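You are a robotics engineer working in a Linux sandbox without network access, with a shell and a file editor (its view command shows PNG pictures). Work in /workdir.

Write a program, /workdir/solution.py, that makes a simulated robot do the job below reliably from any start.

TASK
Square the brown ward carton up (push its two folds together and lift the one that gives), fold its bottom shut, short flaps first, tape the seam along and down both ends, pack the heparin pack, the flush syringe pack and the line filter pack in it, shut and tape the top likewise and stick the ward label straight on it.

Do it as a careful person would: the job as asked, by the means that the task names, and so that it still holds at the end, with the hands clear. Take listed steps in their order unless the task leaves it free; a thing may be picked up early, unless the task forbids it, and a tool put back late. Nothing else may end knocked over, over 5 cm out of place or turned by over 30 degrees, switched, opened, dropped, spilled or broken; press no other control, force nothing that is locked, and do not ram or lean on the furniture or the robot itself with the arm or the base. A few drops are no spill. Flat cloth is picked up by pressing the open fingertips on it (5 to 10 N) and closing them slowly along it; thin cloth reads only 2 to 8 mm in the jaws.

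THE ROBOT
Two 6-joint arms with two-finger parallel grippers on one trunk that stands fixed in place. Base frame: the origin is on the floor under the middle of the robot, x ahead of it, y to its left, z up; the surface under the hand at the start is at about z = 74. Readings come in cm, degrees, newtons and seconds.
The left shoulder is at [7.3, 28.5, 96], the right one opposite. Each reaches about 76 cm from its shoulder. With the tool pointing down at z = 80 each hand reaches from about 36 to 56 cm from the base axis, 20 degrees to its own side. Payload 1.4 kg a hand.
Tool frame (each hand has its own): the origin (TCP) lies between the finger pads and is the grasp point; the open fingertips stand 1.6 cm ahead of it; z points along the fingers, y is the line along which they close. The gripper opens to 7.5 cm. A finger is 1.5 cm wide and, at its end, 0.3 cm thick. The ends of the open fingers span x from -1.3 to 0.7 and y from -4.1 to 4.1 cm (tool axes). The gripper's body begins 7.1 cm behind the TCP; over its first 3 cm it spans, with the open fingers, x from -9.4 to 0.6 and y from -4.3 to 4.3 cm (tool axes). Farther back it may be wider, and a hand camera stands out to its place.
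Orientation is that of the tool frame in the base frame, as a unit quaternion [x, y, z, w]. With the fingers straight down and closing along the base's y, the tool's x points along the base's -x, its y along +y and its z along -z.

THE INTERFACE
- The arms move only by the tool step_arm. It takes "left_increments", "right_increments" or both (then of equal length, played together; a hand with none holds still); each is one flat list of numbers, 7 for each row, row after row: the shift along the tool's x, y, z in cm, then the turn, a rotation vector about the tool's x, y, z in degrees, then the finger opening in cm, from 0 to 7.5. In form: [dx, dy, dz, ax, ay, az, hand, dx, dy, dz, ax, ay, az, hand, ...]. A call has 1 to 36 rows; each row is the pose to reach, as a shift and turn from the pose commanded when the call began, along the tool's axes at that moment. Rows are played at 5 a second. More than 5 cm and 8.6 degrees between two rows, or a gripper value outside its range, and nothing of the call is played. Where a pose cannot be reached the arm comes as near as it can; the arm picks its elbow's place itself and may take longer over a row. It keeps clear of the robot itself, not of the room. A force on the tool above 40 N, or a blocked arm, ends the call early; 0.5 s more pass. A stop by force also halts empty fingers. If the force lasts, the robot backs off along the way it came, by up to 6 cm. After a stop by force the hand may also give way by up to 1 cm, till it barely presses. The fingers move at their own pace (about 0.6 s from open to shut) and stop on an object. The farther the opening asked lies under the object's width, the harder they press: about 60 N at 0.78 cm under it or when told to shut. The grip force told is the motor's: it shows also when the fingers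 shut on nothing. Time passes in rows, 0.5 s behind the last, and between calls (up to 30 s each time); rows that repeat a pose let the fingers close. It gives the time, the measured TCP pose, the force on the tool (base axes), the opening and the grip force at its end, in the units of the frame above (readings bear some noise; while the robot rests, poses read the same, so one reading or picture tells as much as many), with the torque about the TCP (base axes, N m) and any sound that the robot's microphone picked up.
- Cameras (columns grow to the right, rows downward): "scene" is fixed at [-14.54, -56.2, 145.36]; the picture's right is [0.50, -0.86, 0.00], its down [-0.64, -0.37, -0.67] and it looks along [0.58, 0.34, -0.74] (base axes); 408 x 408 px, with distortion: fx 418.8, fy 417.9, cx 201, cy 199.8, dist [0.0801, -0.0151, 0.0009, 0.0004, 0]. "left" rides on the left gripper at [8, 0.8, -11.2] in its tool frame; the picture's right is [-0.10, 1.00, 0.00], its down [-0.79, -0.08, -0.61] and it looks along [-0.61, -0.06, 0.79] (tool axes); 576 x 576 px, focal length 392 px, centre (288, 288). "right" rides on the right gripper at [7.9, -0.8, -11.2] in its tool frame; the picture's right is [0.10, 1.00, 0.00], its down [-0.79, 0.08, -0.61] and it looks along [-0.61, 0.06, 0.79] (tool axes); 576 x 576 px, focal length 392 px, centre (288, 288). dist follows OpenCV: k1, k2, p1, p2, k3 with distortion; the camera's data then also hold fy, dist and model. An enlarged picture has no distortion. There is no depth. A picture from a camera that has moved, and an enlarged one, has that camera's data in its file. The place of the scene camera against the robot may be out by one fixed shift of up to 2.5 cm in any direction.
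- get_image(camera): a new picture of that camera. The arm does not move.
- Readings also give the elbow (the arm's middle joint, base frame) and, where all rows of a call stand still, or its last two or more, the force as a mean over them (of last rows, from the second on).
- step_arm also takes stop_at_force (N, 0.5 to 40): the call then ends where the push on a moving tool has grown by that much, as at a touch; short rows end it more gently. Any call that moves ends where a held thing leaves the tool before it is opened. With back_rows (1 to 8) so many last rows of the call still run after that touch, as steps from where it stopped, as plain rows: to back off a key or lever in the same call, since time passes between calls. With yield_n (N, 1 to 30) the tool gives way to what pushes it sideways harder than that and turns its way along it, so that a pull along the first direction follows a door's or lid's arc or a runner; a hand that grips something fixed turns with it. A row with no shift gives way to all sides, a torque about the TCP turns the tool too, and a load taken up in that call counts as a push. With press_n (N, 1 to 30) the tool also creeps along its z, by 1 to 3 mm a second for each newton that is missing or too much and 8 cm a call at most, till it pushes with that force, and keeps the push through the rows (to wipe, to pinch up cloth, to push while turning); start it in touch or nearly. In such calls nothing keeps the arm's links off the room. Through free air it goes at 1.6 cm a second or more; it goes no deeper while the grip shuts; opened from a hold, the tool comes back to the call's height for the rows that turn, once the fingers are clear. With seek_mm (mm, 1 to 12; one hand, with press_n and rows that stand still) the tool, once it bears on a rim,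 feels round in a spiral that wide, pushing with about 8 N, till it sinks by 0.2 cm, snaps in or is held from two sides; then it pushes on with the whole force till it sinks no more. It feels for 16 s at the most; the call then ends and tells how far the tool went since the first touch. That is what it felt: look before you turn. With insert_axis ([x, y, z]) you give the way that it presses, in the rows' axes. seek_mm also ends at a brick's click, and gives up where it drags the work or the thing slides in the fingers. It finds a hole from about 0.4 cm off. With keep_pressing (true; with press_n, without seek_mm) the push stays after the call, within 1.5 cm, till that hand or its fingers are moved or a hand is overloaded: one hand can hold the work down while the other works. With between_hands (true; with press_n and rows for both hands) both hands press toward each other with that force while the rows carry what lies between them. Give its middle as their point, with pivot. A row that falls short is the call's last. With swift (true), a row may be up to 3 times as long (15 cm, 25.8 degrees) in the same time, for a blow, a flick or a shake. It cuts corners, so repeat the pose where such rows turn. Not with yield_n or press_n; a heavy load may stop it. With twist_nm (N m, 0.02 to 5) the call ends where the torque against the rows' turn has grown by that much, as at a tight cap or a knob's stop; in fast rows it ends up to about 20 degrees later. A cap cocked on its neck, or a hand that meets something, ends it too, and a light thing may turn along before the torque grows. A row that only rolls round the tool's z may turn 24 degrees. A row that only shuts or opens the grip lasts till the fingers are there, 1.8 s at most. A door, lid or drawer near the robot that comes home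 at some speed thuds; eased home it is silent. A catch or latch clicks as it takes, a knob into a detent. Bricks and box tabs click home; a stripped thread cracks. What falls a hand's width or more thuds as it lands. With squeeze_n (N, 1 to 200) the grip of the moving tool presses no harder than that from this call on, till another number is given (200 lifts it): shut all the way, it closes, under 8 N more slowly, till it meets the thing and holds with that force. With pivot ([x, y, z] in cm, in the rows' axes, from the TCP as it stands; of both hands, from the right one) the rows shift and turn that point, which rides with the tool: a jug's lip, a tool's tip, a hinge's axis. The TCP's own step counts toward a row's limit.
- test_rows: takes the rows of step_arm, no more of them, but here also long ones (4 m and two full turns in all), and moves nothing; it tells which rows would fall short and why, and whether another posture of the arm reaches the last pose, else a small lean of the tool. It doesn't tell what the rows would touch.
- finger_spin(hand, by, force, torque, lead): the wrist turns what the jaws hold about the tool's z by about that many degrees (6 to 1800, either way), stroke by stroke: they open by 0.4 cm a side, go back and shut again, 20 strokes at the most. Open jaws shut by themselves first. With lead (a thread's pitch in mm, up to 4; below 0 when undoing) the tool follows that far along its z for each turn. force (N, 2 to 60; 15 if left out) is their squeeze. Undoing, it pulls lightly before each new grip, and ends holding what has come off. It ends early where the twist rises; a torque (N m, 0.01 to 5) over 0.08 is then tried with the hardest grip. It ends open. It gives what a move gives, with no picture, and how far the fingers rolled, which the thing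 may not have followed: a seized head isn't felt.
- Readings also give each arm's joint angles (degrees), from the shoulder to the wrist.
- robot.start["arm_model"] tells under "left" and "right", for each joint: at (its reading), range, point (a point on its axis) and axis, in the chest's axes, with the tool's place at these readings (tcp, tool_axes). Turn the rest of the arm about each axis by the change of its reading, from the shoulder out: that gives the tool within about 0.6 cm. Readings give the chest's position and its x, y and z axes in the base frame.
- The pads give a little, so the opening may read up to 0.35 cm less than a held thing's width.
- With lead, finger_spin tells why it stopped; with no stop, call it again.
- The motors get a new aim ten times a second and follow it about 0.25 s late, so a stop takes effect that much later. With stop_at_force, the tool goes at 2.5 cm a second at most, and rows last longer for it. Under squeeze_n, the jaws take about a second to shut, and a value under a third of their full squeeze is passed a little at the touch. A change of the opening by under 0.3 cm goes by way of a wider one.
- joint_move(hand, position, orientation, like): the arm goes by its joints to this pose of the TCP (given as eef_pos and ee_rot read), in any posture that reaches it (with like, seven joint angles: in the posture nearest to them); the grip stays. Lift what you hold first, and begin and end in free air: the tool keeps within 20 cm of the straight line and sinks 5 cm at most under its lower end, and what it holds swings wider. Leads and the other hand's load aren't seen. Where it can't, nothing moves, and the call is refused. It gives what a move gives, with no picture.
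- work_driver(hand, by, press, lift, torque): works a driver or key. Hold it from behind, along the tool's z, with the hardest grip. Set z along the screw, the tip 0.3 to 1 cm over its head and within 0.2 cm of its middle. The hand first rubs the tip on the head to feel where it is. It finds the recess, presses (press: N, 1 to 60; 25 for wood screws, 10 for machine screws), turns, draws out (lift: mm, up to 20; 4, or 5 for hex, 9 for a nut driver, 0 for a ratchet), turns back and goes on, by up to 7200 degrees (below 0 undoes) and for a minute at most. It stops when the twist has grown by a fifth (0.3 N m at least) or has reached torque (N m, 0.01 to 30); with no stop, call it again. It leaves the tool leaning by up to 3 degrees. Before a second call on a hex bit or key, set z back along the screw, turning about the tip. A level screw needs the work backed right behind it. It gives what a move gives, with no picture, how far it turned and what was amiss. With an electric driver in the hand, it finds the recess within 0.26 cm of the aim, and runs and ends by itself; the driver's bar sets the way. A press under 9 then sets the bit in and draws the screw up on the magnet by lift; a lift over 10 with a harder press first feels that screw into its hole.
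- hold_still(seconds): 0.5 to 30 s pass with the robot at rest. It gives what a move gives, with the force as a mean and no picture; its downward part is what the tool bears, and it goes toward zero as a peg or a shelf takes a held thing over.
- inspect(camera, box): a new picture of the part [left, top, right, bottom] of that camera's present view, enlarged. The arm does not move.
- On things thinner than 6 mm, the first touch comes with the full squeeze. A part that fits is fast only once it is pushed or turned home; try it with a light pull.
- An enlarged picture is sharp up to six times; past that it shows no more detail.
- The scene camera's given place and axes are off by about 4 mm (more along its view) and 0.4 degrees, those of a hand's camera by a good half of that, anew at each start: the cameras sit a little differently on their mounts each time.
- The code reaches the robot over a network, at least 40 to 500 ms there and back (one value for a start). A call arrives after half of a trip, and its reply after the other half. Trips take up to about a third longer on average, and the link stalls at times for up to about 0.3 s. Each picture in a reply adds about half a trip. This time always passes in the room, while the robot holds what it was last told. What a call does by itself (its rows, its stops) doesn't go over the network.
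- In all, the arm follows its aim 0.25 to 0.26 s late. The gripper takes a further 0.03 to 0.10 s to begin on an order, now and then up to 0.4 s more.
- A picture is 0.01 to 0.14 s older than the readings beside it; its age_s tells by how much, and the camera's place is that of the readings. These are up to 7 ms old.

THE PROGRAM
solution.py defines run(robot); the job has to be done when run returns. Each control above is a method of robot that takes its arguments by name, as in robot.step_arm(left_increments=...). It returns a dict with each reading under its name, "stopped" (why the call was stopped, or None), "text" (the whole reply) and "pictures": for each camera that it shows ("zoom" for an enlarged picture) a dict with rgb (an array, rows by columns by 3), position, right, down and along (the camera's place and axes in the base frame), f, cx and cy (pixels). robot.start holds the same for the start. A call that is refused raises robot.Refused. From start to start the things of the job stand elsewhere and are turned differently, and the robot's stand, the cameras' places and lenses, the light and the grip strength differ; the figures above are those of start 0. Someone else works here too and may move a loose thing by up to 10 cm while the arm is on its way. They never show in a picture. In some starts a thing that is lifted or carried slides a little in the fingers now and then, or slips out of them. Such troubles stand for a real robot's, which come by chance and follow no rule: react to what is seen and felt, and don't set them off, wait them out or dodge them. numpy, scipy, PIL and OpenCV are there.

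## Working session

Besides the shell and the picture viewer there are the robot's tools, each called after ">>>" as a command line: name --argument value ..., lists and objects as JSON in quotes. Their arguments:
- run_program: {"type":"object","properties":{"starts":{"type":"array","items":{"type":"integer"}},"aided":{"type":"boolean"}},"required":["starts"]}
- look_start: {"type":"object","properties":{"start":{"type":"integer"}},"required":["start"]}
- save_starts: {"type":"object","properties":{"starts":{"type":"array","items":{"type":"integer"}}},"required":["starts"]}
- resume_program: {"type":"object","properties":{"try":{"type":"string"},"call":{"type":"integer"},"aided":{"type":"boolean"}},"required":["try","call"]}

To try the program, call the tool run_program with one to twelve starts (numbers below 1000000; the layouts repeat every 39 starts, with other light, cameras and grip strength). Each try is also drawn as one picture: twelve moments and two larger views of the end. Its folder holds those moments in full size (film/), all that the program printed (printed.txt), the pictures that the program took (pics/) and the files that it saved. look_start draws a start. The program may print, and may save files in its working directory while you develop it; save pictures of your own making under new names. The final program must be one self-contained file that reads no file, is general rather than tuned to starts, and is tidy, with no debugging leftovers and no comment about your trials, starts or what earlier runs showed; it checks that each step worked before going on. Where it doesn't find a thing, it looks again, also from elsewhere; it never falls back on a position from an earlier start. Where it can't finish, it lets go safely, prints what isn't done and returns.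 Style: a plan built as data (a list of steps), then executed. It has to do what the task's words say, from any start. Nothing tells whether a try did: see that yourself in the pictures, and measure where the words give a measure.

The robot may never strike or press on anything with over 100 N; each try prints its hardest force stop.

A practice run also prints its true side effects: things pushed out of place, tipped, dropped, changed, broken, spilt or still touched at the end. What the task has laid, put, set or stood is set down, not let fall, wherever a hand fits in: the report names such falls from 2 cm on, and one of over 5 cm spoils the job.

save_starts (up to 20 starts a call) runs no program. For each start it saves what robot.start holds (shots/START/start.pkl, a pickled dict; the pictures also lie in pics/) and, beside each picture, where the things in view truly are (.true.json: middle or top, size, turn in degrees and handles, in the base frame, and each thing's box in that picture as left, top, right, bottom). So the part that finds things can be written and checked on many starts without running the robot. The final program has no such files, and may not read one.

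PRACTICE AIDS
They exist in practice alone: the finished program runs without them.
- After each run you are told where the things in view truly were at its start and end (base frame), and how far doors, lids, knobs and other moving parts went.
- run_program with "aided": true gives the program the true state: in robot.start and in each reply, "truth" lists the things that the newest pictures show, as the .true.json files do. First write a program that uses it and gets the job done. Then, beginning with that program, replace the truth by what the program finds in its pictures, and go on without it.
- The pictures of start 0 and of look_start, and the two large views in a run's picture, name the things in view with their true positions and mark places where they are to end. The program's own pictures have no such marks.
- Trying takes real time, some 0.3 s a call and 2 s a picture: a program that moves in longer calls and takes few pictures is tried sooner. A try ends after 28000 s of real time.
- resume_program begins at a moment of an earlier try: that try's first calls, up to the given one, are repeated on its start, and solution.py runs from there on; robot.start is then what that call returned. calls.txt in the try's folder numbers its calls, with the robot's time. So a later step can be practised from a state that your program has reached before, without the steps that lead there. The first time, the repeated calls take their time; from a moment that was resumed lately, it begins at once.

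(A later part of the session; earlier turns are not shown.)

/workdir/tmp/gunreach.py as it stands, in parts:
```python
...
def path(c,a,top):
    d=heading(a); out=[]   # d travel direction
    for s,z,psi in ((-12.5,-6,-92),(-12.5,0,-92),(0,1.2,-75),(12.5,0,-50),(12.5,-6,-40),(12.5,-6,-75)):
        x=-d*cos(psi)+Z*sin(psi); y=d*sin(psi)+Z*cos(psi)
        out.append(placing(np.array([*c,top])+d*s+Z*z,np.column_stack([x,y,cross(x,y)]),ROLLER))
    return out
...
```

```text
truly, at the start (base frame, cm): brown ward carton middle [44.1, -23.5, 74.2], turned -120.0 degrees; heparin pack middle [56.6, -9.4, 76.1], turned -34.0 degrees; brown ward carton inside top [40.1, -21.1, 81.8], turned -120.0 degrees; flush syringe pack middle [65.3, -1.5, 75.8], turned -77.0 degrees; line filter pack middle [53.8, -41.0, 76.0], turned 33.0 degrees; ward label middle [77.4, -15.9, 81.5], turned -116.0 degrees; brown ward carton back bottom flap middle [28.7, -31.8, 75.1], turned to 0.0 degrees (shut 90.0, open 0.0); brown ward carton back wall middle [36.5, -36.4, 75.1], turned to 178.0 degrees (shut 90.0, open 0.0); brown ward carton left bottom flap middle [38.4, -16.0, 74.8], turned to 0.0 degrees (shut 90.0, open 0.0); brown ward carton back top flap middle [44.4, -41.0, 75.1], turned to 0.0 degrees (shut 90.0, open 0.0); brown ward carton front bottom flap middle [36.2, -18.9, 74.2], turned to 0.0 degrees (shut 90.0, open 0.0); brown ward carton left wall middle [45.9, -20.5, 74.8], turned to 2.0 degrees (shut 90.0, open 0.0); brown ward carton front top flap middle [52.0, -28.1, 74.2], turned to 0.0 degrees (shut 90.0, open 0.0); brown ward carton left top flap middle [53.4, -24.9, 74.8], turned to 0.0 degrees (shut 90.0, open 0.0); red tape gun middle [17.1, -57.4, 76.9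], turned -50.0 degrees
truly, at the end (base frame, cm): brown ward carton middle [51.5, -17.8, 79.5], turned -53.0 degrees; ward label middle [43.5, -24.0, 85.0], turned -143.0 degrees; red tape gun middle [17.0, -56.9, 76.9], turned -28.0 degrees; brown ward carton back wall middle [39.3, -27.2, 79.5], turned to 90.2 degrees (shut 90.0, open 0.0); yellow band vial middle [1.8, -69.7, 77.5], turned -105.0 degrees; brown ward carton back top flap middle [42.3, -24.9, 84.8], turned to 90.3 degrees (shut 90.0, open 0.0); blue band vial middle [7.3, -75.2, 77.5], turned -165.0 degrees; brown ward carton right top flap middle [49.8, -28.4, 84.4], turned to 90.0 degrees (shut 90.0, open 0.0); green band vial middle [12.8, -80.7, 77.5], turned -125.0 degrees; brown ward carton left top flap middle [40.9, -16.7, 84.4], turned to 90.0 degrees (shut 90.0, open 0.0); brown ward carton right wall middle [52.1, -31.4, 79.5], turned to 89.8 degrees (shut 90.0, open 0.0); brown ward carton front top flap middle [48.4, -20.2, 84.8], turned to 90.2 degrees (shut 90.0, open 0.0); brown ward carton left wall middle [38.6, -13.6, 79.5], turned to 89.8 degrees (shut 90.0, open 0.0)
truly, parts that move: brown ward carton back bottom flap turns from 90 (shut) to 0 (open) degrees: 0 at the start, -1.5 to 90.3 on the way, 90 at the end; brown ward carton back wall turns from 90 (shut) to 0 (open) degrees: 178 at the start, 45 to 178 on the way, 90.2 at the end; brown ward carton left bottom flap turns from 90 (shut) to 0 (open) degrees: 0 at the start, -45.2 to 150.7 on the way, 89.7 at the end; brown ward carton back top flap turns from 90 (shut) to 0 (open) degrees: 0 at the start, -0.9 to 90.4 on the way, 90.3 at the end; brown ward carton front bottom flap turns from 90 (shut) to 0 (open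) degrees: 0 at the start, -0.1 to 90.4 on the way, 90 at the end; brown ward carton left wall turns from 90 (shut) to 0 (open) degrees: 2 at the start, 2 to 135 on the way, 89.8 at the end; brown ward carton front top flap turns from 90 (shut) to 0 (open) degrees: 0 at the start, -1.5 to 90.4 on the way, 90.2 at the end; brown ward carton left top flap turns from 90 (shut) to 0 (open) degrees: 0 at the start, 0 to 135.6 on the way, 90 at the end
The carton is packed, taped and labelled.

start 1141: the program ran to its end; ended at 1707 s after 890 calls; force stops 0; side effects: none; picture: runs/103_start1141/film.png
truly, at the start (base frame, cm): heparin pack middle [44.8, 4.8, 76.1], turned 31.0 degrees; brown ward carton inside top [43.9, -19.0, 81.8], turned -161.0 degrees; flush syringe pack middle [61.7, 2.6, 75.8], turned 46.0 degrees; line filter pack middle [63.2, -12.6, 76.0], turned 131.0 degrees; ward label middle [75.5, -5.4, 81.5], turned -148.0 degrees; brown ward carton back wall middle [31.2, -28.2, 75.1], turned to 178.0 degrees (shut 90.0, open 0.0); brown ward carton back bottom flap middle [28.3, -19.5, 75.1], turned to 0.0 degrees (shut 90.0, open 0.0); brown ward carton right bottom flap middle [25.1, -21.0, 74.4], turned to -0.0 degrees (shut 90.0, open 0.0); brown ward carton back top flap middle [34.1, -36.8, 75.1], turned to 0.0 degrees (shut 90.0, open 0.0); brown ward carton front bottom flap middle [42.5, -14.8, 74.2], turned to 0.0 degrees (shut 90.0, open 0.0); brown ward carton left bottom flap middle [46.0, -14.0, 74.8], turned to 0.0 degrees (shut 90.0, open 0.0); brown ward carton left wall middle [48.7, -22.3, 74.8], turned to 2.0 degrees (shut 90.0, open 0.0); brown ward carton front top flap middle [48.3, -32.1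, 74.2], turned to 0.0 degrees (shut 90.0, open 0.0); brown ward carton left top flap middle [51.5, -30.6, 74.8], turned to 0.0 degrees (shut 90.0, open 0.0); red tape gun middle [14.7, -50.1, 76.9], turned -34.0 degrees; carton leaflet middle [57.4, -52.0, 87.3], turned -138.0 degrees
truly, at the end (base frame, cm): brown ward carton middle [48.2, -19.5, 79.5], turned -57.0 degrees; ward label middle [44.0, -21.9, 85.0], turned -146.0 degrees; red tape gun middle [15.1, -51.6, 76.9], turned -22.0 degrees; blue band vial middle [3.7, -64.6, 77.5], turned -165.0 degrees; yellow band vial middle [-1.8, -59.0, 77.5], turned -105.0 degrees; green band vial middle [9.2, -70.1, 77.5], turned -125.0 degrees; brown ward carton back wall middle [35.4, -28.0, 79.5], turned to 90.2 degrees (shut 90.0, open 0.0); brown ward carton back top flap middle [38.6, -25.9, 84.8], turned to 90.2 degrees (shut 90.0, open 0.0); brown ward carton right top flap middle [45.8, -29.9, 84.4], turned to 90.0 degrees (shut 90.0, open 0.0); brown ward carton right wall middle [47.9, -33.1, 79.5], turned to 89.8 degrees (shut 90.0, open 0.0); brown ward carton left top flap middle [37.8, -17.6, 84.4], turned to 90.0 degrees (shut 90.0, open 0.0); brown ward carton front top flap middle [45.0, -21.6, 84.8], turned to 90.3 degrees (shut 90.0, open 0.0); brown ward carton left wall middle [35.7, -14.4, 79.5], turned to 89.8 degrees (shut 90.0, open 0.0); carton leaflet middle [57.4, -52.0, 87.3], turned -138.0 degrees
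truly, parts that move: brown ward carton back wall turns from 90 (shut) to 0 (open) degrees: 178 at the start, 45 to 178 on the way, 90.2 at the end; brown ward carton back bottom flap turns from 90 (shut) to 0 (open) degrees: 0 at the start, -0.8 to 90.3 on the way, 90 at the end; brown ward carton right bottom flap turns from 90 (shut) to 0 (open) degrees: -0 at the start, -1.1 to 152.4 on the way, 89.7 at the end; brown ward carton back top flap turns from 90 (shut) to 0 (open) degrees: 0 at the start, -1.6 to 90.4 on the way, 90.2 at the end; brown ward carton front bottom flap turns from 90 (shut) to 0 (open) degrees: 0 at the start, 0 to 90.4 on the way, 90 at the end; brown ward carton left bottom flap turns from 90 (shut) to 0 (open) degrees: 0 at the start, -44.5 to 151.3 on the way, 89.7 at the end; brown ward carton left wall turns from 90 (shut) to 0 (open) degrees: 2 at the start, 2 to 135 on the way, 89.8 at the end; brown ward carton front top flap turns from 90 (shut) to 0 (open) degrees: 0 at the start, -2.2 to 90.4 on the way, 90.3 at the end
Trouble while trying to square the carton up: the flat carton does not slide to where it can be squared
The carton is packed, taped and labelled.

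start 1142: the program ran to its end; ended at 1802 s after 831 calls; force stops 0; side effects: none; picture: runs/103_start1142/film.png
truly, at the start (base frame, cm): brown ward carton middle [38.7, -19.7, 74.2], turned -132.0 degrees; heparin pack middle [54.4, 8.2, 76.1], turned -111.0 degrees; brown ward carton inside top [35.2, -16.6, 81.8], turned -132.0 degrees; flush syringe pack middle [56.8, -5.3, 75.8], turned 44.0 degrees; line filter pack middle [63.5, -13.2, 76.0], turned -103.0 degrees; ward label middle [77.2, -9.1, 81.5], turned -123.0 degrees; brown ward carton left wall middle [41.1, -17.1, 74.8], turned to 2.0 degrees (shut 90.0, open 0.0); brown ward carton back wall middle [28.7, -30.8, 75.1], turned to 178.0 degrees (shut 90.0, open 0.0); brown ward carton front top flap middle [45.5, -25.9, 74.2], turned to 0.0 degrees (shut 90.0, open 0.0); brown ward carton left top flap middle [47.5, -23.0, 74.8], turned to 0.0 degrees (shut 90.0, open 0.0); brown ward carton front bottom flap middle [31.9, -13.6, 74.2], turned to 0.0 degrees (shut 90.0, open 0.0); brown ward carton left bottom flap middle [34.6, -11.3, 74.8], turned to 0.0 degrees (shut 90.0, open 0.0); brown ward carton back top flap middle [35.4, -37.0, 75.1], turned to 0.0 degrees (shut 90.0, open 0.0); brown ward carton back bottom flap middle [21.9, -24.7, 75.1], turned to 0.0 degrees (shut 90.0, open 0.0); red tape gun middle [12.4, -49.8, 76.9], turned -50.0 degrees; carton leaflet middle [69.5, -44.5, 87.3], turned -138.0 degrees
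truly, at the end (base frame, cm): brown ward carton middle [49.3, -18.0, 79.5], turned -56.0 degrees; ward label middle [39.8, -21.8, 85.0], turned -143.0 degrees; red tape gun middle [12.5, -50.8, 76.9], turned -36.0 degrees; yellow band vial middle [-1.8, -59.0, 77.5], turned -105.0 degrees; blue band vial middle [3.7, -64.6, 77.5], turned -165.0 degrees; red band vial middle [-7.3, -53.5, 77.5], turned -145.0 degrees; green band vial middle [9.2, -70.1, 77.5], turned -125.0 degrees; brown ward carton back wall middle [36.6, -26.6, 79.5], turned to 90.7 degrees (shut 90.0, open 0.0); brown ward carton back top flap middle [39.8, -24.5, 84.8], turned to 90.3 degrees (shut 90.0, open 0.0); brown ward carton left top flap middle [38.9, -16.1, 84.4], turned to 90.0 degrees (shut 90.0, open 0.0); brown ward carton front top flap middle [46.2, -20.1, 84.8], turned to 90.1 degrees (shut 90.0, open 0.0); brown ward carton left wall middle [36.8, -13.0, 79.5], turned to 89.3 degrees (shut 90.0, open 0.0)
truly, parts that move: brown ward carton left wall turns from 90 (shut) to 0 (open) degrees: 2 at the start, 2 to 135 on the way, 89.3 at the end; brown ward carton back wall turns from 90 (shut) to 0 (open) degrees: 178 at the start, 45 to 178 on the way, 90.7 at the end; brown ward carton front top flap turns from 90 (shut) to 0 (open) degrees: 0 at the start, -2.2 to 90.4 on the way, 90.1 at the end; brown ward carton left top flap turns from 90 (shut) to 0 (open) degrees: 0 at the start, -1.7 to 135.5 on the way, 90 at the end; brown ward carton front bottom flap turns from 90 (shut) to 0 (open) degrees: 0 at the start, 0 to 90.4 on the way, 90 at the end; brown ward carton left bottom flap turns from 90 (shut) to 0 (open) degrees: 0 at the start, -45.2 to 146.8 on the way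, 89.7 at the end; brown ward carton back top flap turns from 90 (shut) to 0 (open) degrees: 0 at the start, -0.7 to 90.4 on the way, 90.3 at the end; brown ward carton back bottom flap turns from 90 (shut) to 0 (open) degrees: 0 at the start, -1.5 to 90.4 on the way, 90 at the end
Trouble while trying to put the tape gun back: right hand out of reach, approached as far as the arm can: row 16 (row 16: the arm would meet the robot's body; short by 0.5 cm and 0.0 degrees)
The carton is packed, taped and labelled.
```

```bash
cd /workdir && ls runs/103_start1131 runs/103_start1131/film && ls runs/103_start1131/pics | grep png | tr '\n' ' ' | cut -c1-2500; cmp solution.py runs/103_start1131/solution.py && echo same; grep -n "def tape_seen\|def check_tape\|def tape" -A24 src/j_tape.py | grep -v '#dev' | cut -c1-190 | tail -62
```

```text
runs/103_start1131:
calls.txt
film
film.png
pics
printed.txt
solution.py

runs/103_start1131/film:
00_0s.png
01_45s.png
02_98s.png
03_137s.png
04_240s.png
05_352s.png
06_553s.png
07_774s.png
08_960s.png
09_1134s.png
10_1397s.png
11_1586s.png
000_left.png 000_right.png 000_scene.png 002_right.png 005_left.png 008_right.png 010_right.png 013_right.png 015_right.png 018_left.png 020_left.png 024_right.png 035_right.png 037_right.png 049_right.png 054_left.png 107_left.png 109_right.png 114_right.png 125_right.png 140_left.png 143_right.png 156_left.png 158_right.png 177_left.png 179_right.png 194_left.png 196_right.png 210_left.png 212_right.png 224_left.png 226_right.png 240_left.png 243_right.png 250_left.png 253_right.png 256_right.png 266_left.png 323_left.png 325_right.png 328_left.png 334_left.png 336_right.png 344_left.png 346_right.png 353_left.png 356_right.png 362_left.png 364_right.png 368_right.png 381_left.png 403_right.png 407_right.png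 417_left.png 419_left.png 423_right.png 452_right.png 457_right.png 464_right.png 470_left.png 478_left.png 481_right.png 492_left.png 494_left.png 499_right.png 524_right.png 537_left.png 539_right.png 551_left.png 553_right.png 567_left.png 569_right.png 583_left.png 585_right.png 597_left.png 599_right.png 612_left.png 614_right.png 627_left.png 629_right.png 641_left.png 643_right.png 649_left.png 651_right.png 654_right.png 665_left.png 719_left.png 721_right.png 723_left.png 725_left.png 726_right.png 729_left.png 733_left.png 747_right.png 751_right.png 762_right.png 773_right.png 775_right.png 
same
286:    def taped(self, views, points):
287-        """Which of the points on the carton's middle plane show tape: a deeper orange than the card on both sides."""
288-        frame, marks = self.carton.frame, np.zeros(len(points), bool)
289-        for view in views:
290-            pixels = view.project(frame.at(points[:, None] + np.outer((-5.2, -0.6, 0.6, 5.2), Y)))
291-            orange = sample(view.orange, pixels)
292-            marks |= (sample(view.open, pixels).min(axis=1) > 0.9) & (orange[:, 1:3].min(axis=1) - orange[:, ::3].min(axis=1) > 0.25)
293-        return marks
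294-
295:    def tape_lies(self):
296-        """Whether the pictures show the flaps shut, and tape all along the seam and well down the near wall."""
297-        views = self.find_carton(self.carton.folded(inner=50, outer=50), loose=0)
298-        frame = self.carton.frame
299-        along = self.taped(views, np.outer(np.arange(-10, 10.1), X) + Z * 0.6)
300-        views = self.watch('left', frame.at(9, 0, -2), 28, facing=frame.R[:, 0])
301-        self.stand(Carton(self.fit_carton(views, self.carton, 0).values, self.carton.height))
302-        down = self.taped(views, X * 11.2 - np.outer(np.arange(0.5, 10, 0.5), Z))
304-        return min(self.carton.folds['inner'], self.carton.folds['outer']) > 80 and along.mean() > 0.9 and down[1:6].all()
305-
306:    def tape(self):
307-        while not (self.strips and self.tape_lies() and (any(self.strips) or len(self.strips) > 1)):
308-            if len(self.strips) > 2:
309-                raise Trouble('the tape does not lie along the seam and down the ends')
310-            self.straighten('site')
311-            self.fetch_gun()
312-            self.run_gun()
313-        self.strips = ()
```

View /workdir/runs/103_start1136/film.png

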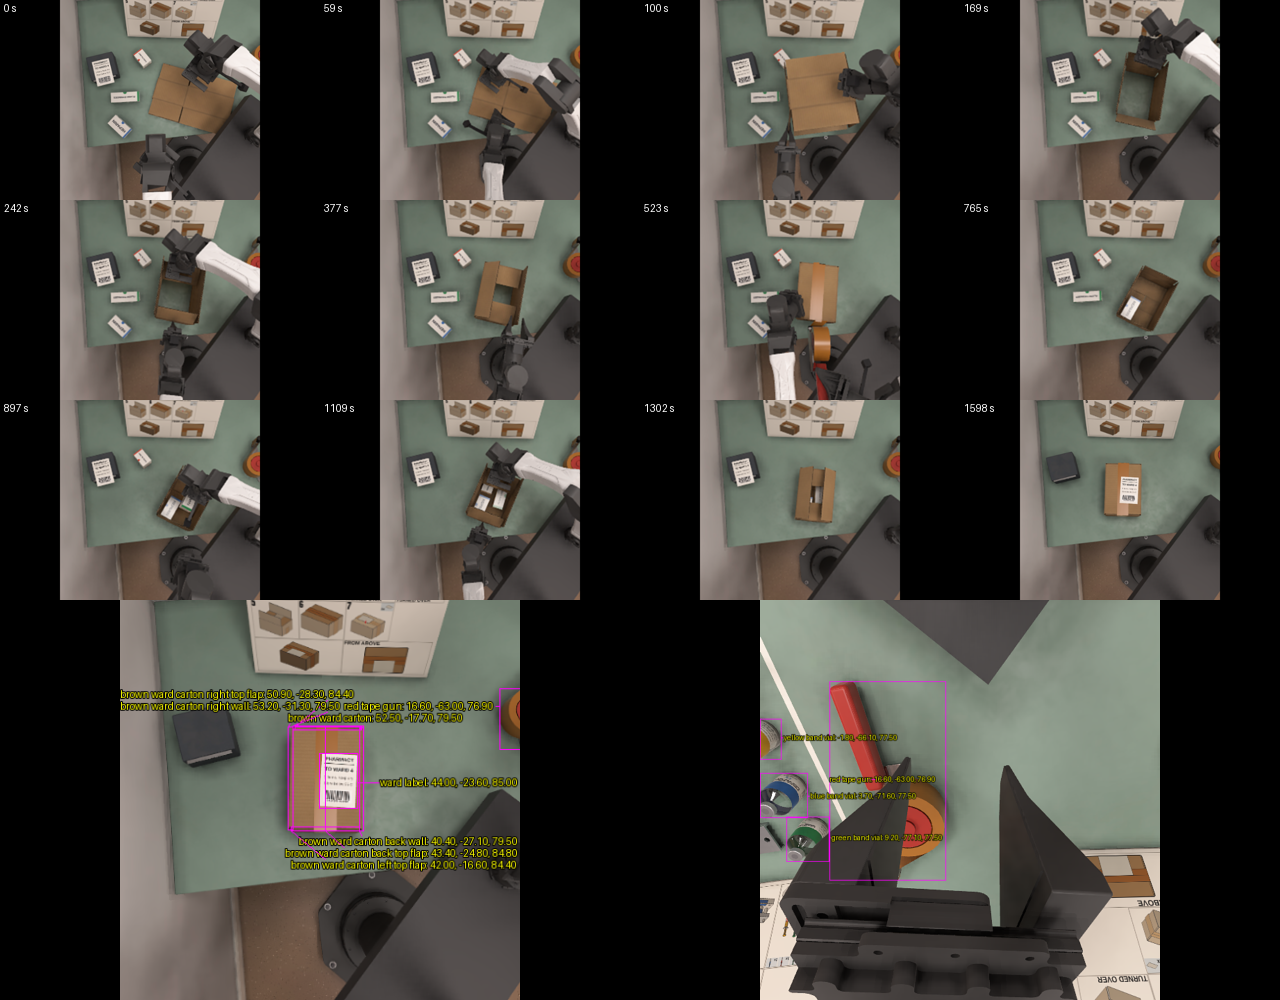

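```bash
cd /workdir && python3 - <<'E'
import glob,os,re
from PIL import Image, ImageDraw
S=Image.new('RGB',(6*300,4*300)); P=Image.new('RGB',(6*300,2*300))
for i,s in enumerate(range(1131,1143)):
    d=f'runs/103_start{s}'
    film=sorted(glob.glob(d+'/film/*.png'))
    end=Image.open(film[-1]).convert('RGB').resize((300,300))
    pics=sorted((int(os.path.basename(p).split('_')[0]),p) for p in glob.glob(d+'/pics/*.png'))
    seq=''.join('L' if 'left' in p else 'R' for _,p in pics)
    # the check after taping: a long gap, then left, right, left
    ks=[k for k in range(1,len(pics)-2) if pics[k][0]-pics[k-1][0]>40 and seq[k-1:k+3]=='LLRL']
    wall=Image.open(pics[ks[-1]+2][1]).convert('RGB').resize((300,300))
    ImageDraw.Draw(end).text((4,4),f'{s} strips {len(ks)}',fill='yellow')
    x,y=(i%3)*600,(i//3)*300; S.paste(end,(x,y)); S.paste(wall,(x+300,y))
S.save('tmp/m.png')
E
```

```text
(no output)
```

View /workdir/tmp/m.png

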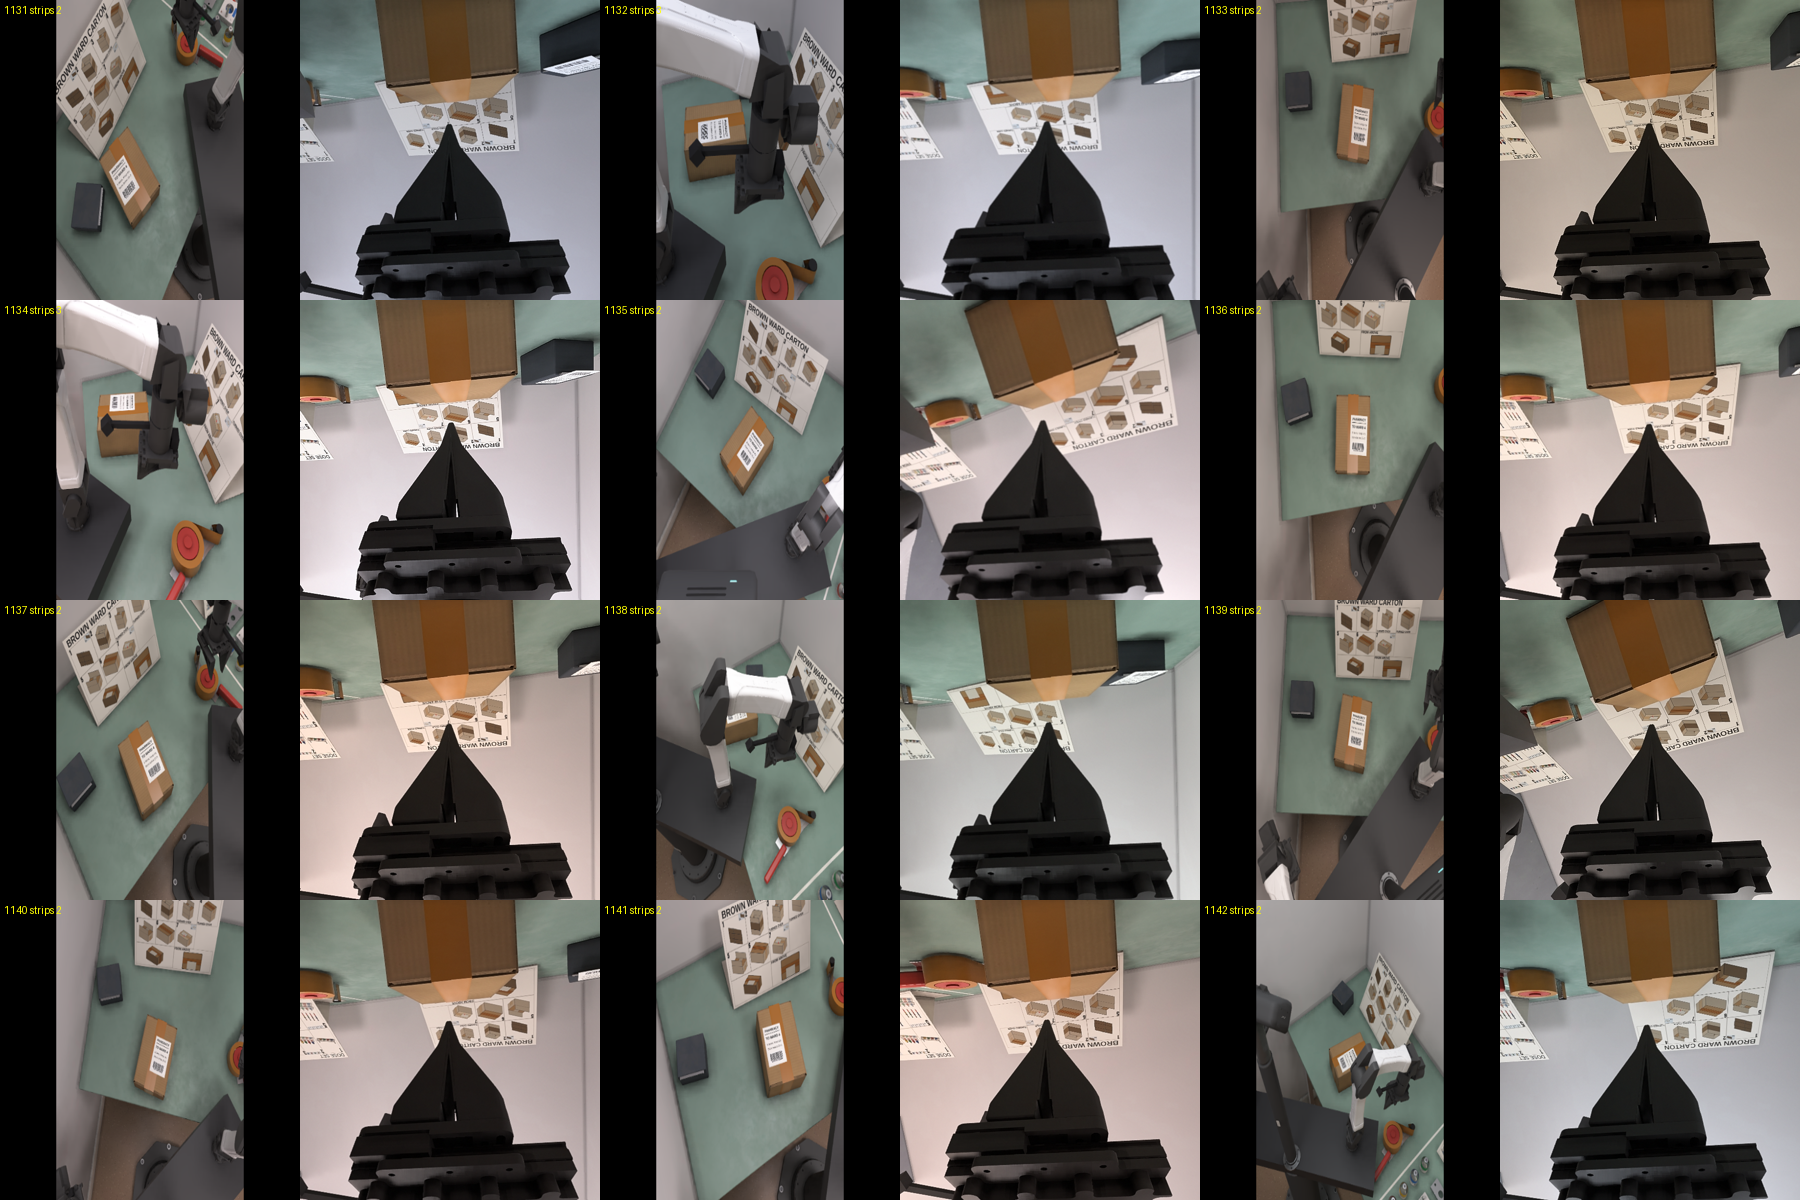

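```bash
cd /workdir && python3 - <<'E'
import glob,os,json
import numpy as np
from PIL import Image, ImageDraw
S=Image.new('RGB',(6*300,4*300))
for i,s in enumerate(range(1131,1143)):
    d=f'runs/103_start{s}'
    film=sorted(glob.glob(d+'/film/*.png'))
    x,y=(i%3)*600,(i//3)*300
    for k,f in enumerate(film[8:10]):
        im=Image.open(f).convert('RGB'); w,h=im.size; im=im.crop(((w-h)//2+h//8,h//8,(w+h)//2-h//8,h-h//8)).resize((300,300))
        ImageDraw.Draw(im).text((4,4),f'{s} {os.path.basename(f)}',fill='yellow'); S.paste(im,(x+300*k,y))
S.save('tmp/m.png')
E
sed -n 1,14p src/k_turn.py | cut -c1-200; grep -n '"""' src/k_turn.py | cut -c1-200; grep -n "def run_gun" -A62 solution.py | grep -nE "strips|rip|snap|\"\"\"" | cut -c1-200
```

```text
# ---------------------------------------------------------------- carrying the carton between both hands

SECTION = np.array([(0, y, z) for y in (-7.7, 7.7) for z in (5.6, -12.8)])
CLAMP_FORCE, CLAMP_OPENING = 7, {'left': 5, 'right': 0}


def axle(place, roll, lift=0):
    """A level frame in the middle of the carton, when that is rolled by this angle from standing on its flaps."""
    return foot(place) + Z * (lift - (SECTION @ turn(X * roll).T)[:, 2].min())


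def on_end(hand, frame, R, roll, out):
10:    """A level frame in the middle of the carton, when that is rolled by this angle from standing on its flaps."""
15:    """A hand at its end wall. The left one turns the carton with two fingertips; the right one is only a pivot."""
23:        """Clamps the carton by its end walls and carries it from start to goal, while rolling it from the first to the last angle."""
59:        """Brings the carton to the site of this name, if it stands off it."""
71:        """Two quarter turns stand the carton on its taped bottom. One that does not take is repeated with a firmer clamp."""
2:2016-        """Lays one strip from the far wall over the seam to the near wall, and notes whether it took at the start and ran on unbroken."""
10:2024-        self.strips += (start[-1:] == ['rip'] and 'snap' not in sounds,)
18:2032-        """Which of the points on the carton's middle plane show tape: a deeper orange than the card on both sides."""
27:2041-        """Whether the pictures show the flaps shut, and tape all along the seam and well down the near wall."""
37:2051-        while not (self.strips and self.tape_lies() and (any(self.strips) or len(self.strips) > 1)):
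38:2052-            if len(self.strips) > 2:
43:2057-        self.strips = ()
55:2069-    """The frame of a gun that lies any way up, with its roll over x, y."""
61:2075-    """The gun's parts that face the eye, the nearer ones last."""
```

View /workdir/tmp/m.png

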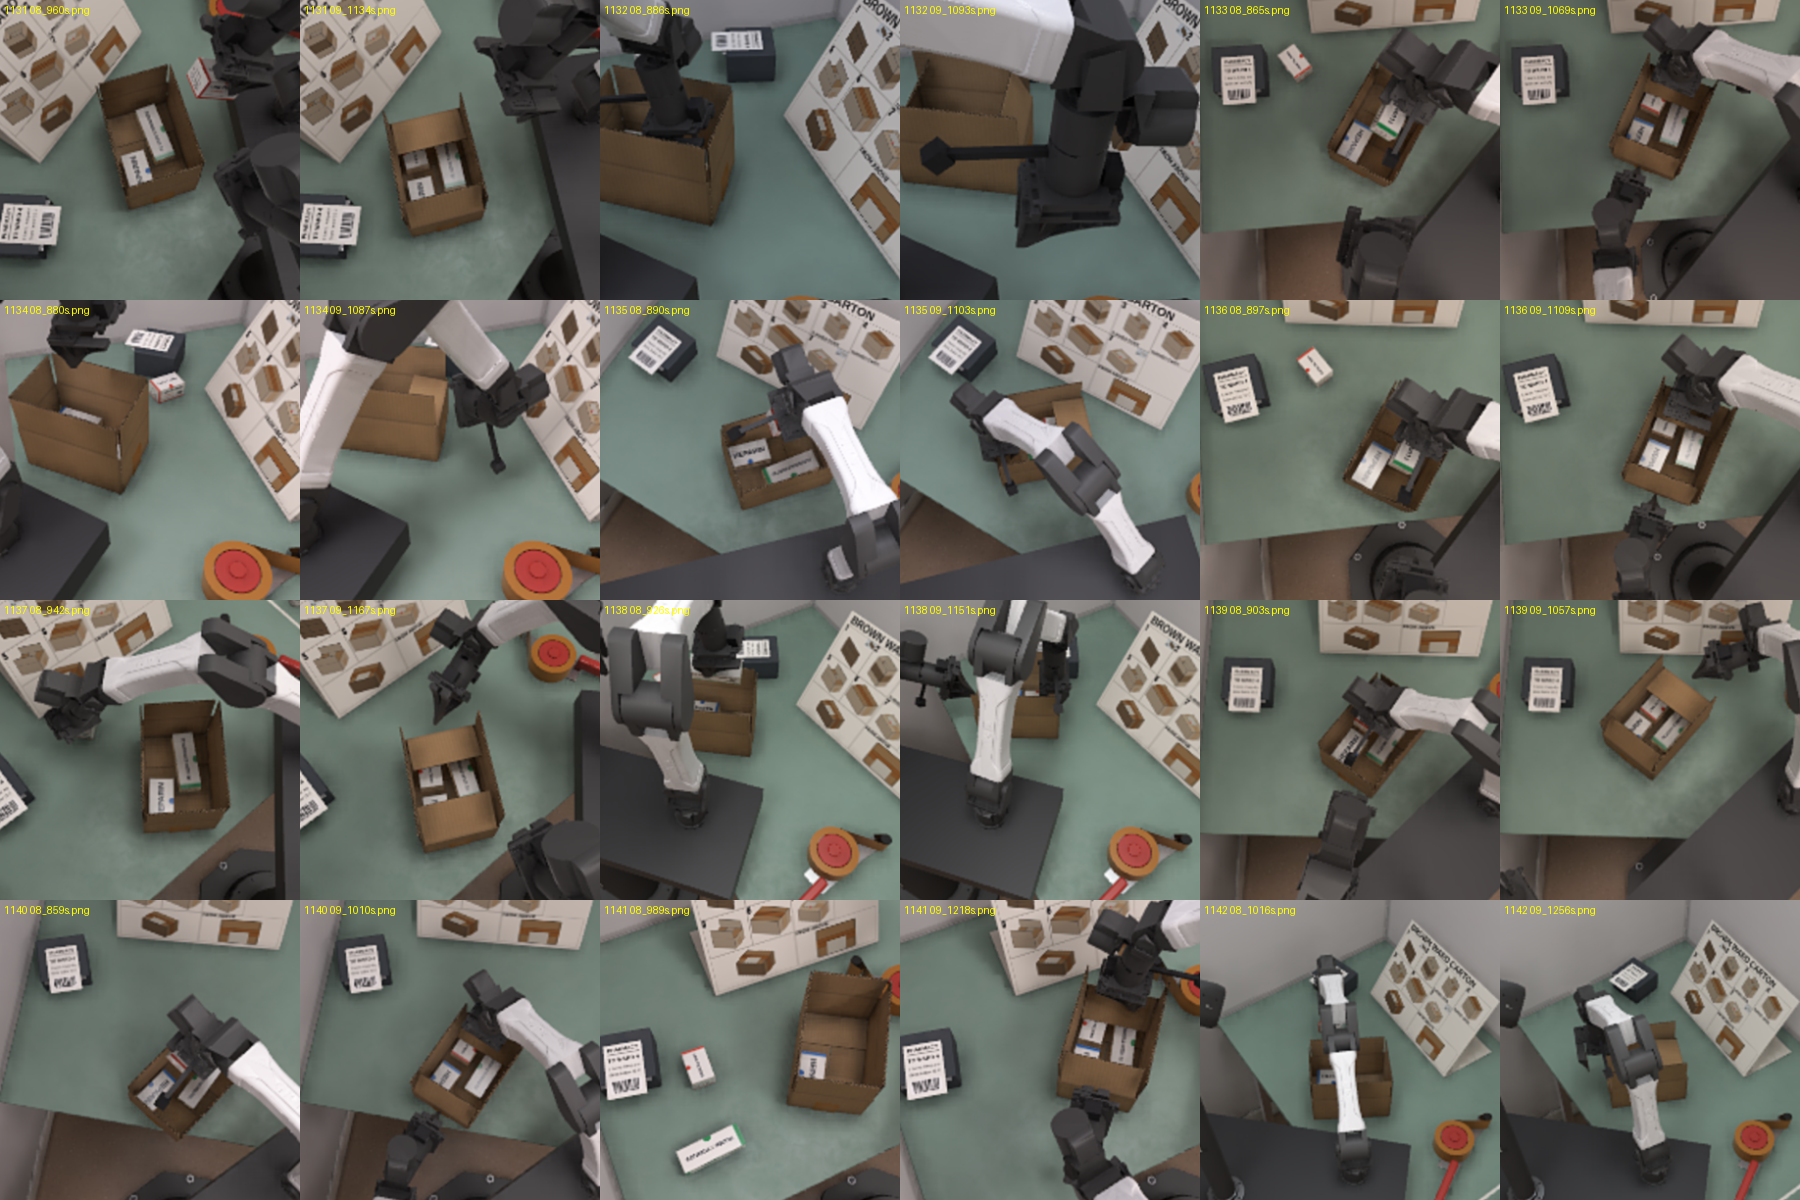

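```bash
cd /workdir && python3 - <<'E'
import glob,os
from PIL import Image, ImageDraw
S=Image.new('RGB',(6*300,4*300))
for i,s in enumerate((1132,1134,1138,1142)):
    d=f'runs/103_start{s}'
    pics=sorted((int(os.path.basename(p).split('_')[0]),p) for p in glob.glob(d+'/pics/*.png'))
    seq=''.join('L' if 'left' in p else 'R' for _,p in pics)
    k=[k for k in range(1,len(pics)-2) if pics[k][0]-pics[k-1][0]>40 and seq[k-1:k+3]=='LLRL'][-1]
    for j,(n,p) in enumerate(pics[k-22:k-16]):
        im=Image.open(p).convert('RGB').resize((300,300)); ImageDraw.Draw(im).text((4,4),f'{s} {n}',fill='yellow'); S.paste(im,(300*j,300*i))
S.save('tmp/m.png')
E
cmp solution.py runs/103_start1142/solution.py && echo "solution.py unchanged since the run"
```

```text
solution.py unchanged since the run
```

View /workdir/tmp/m.png

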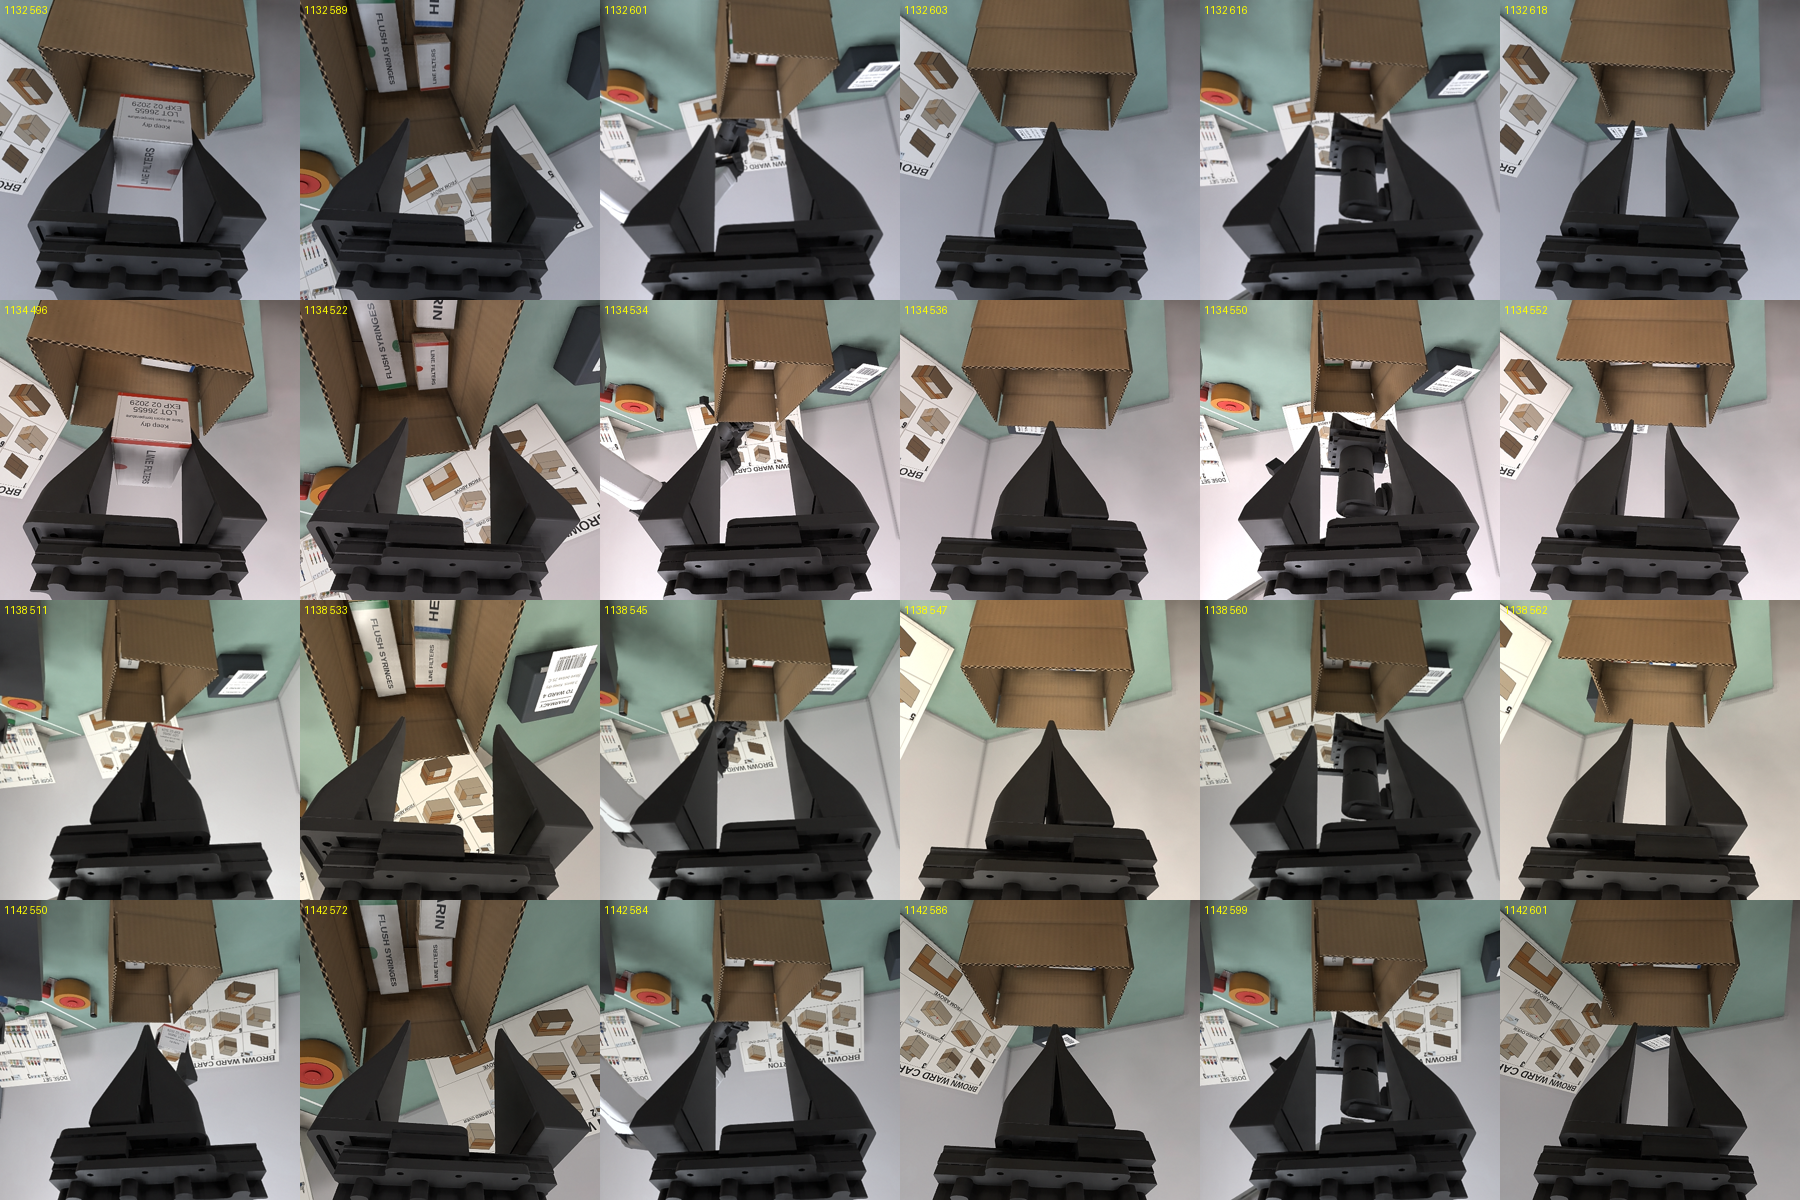

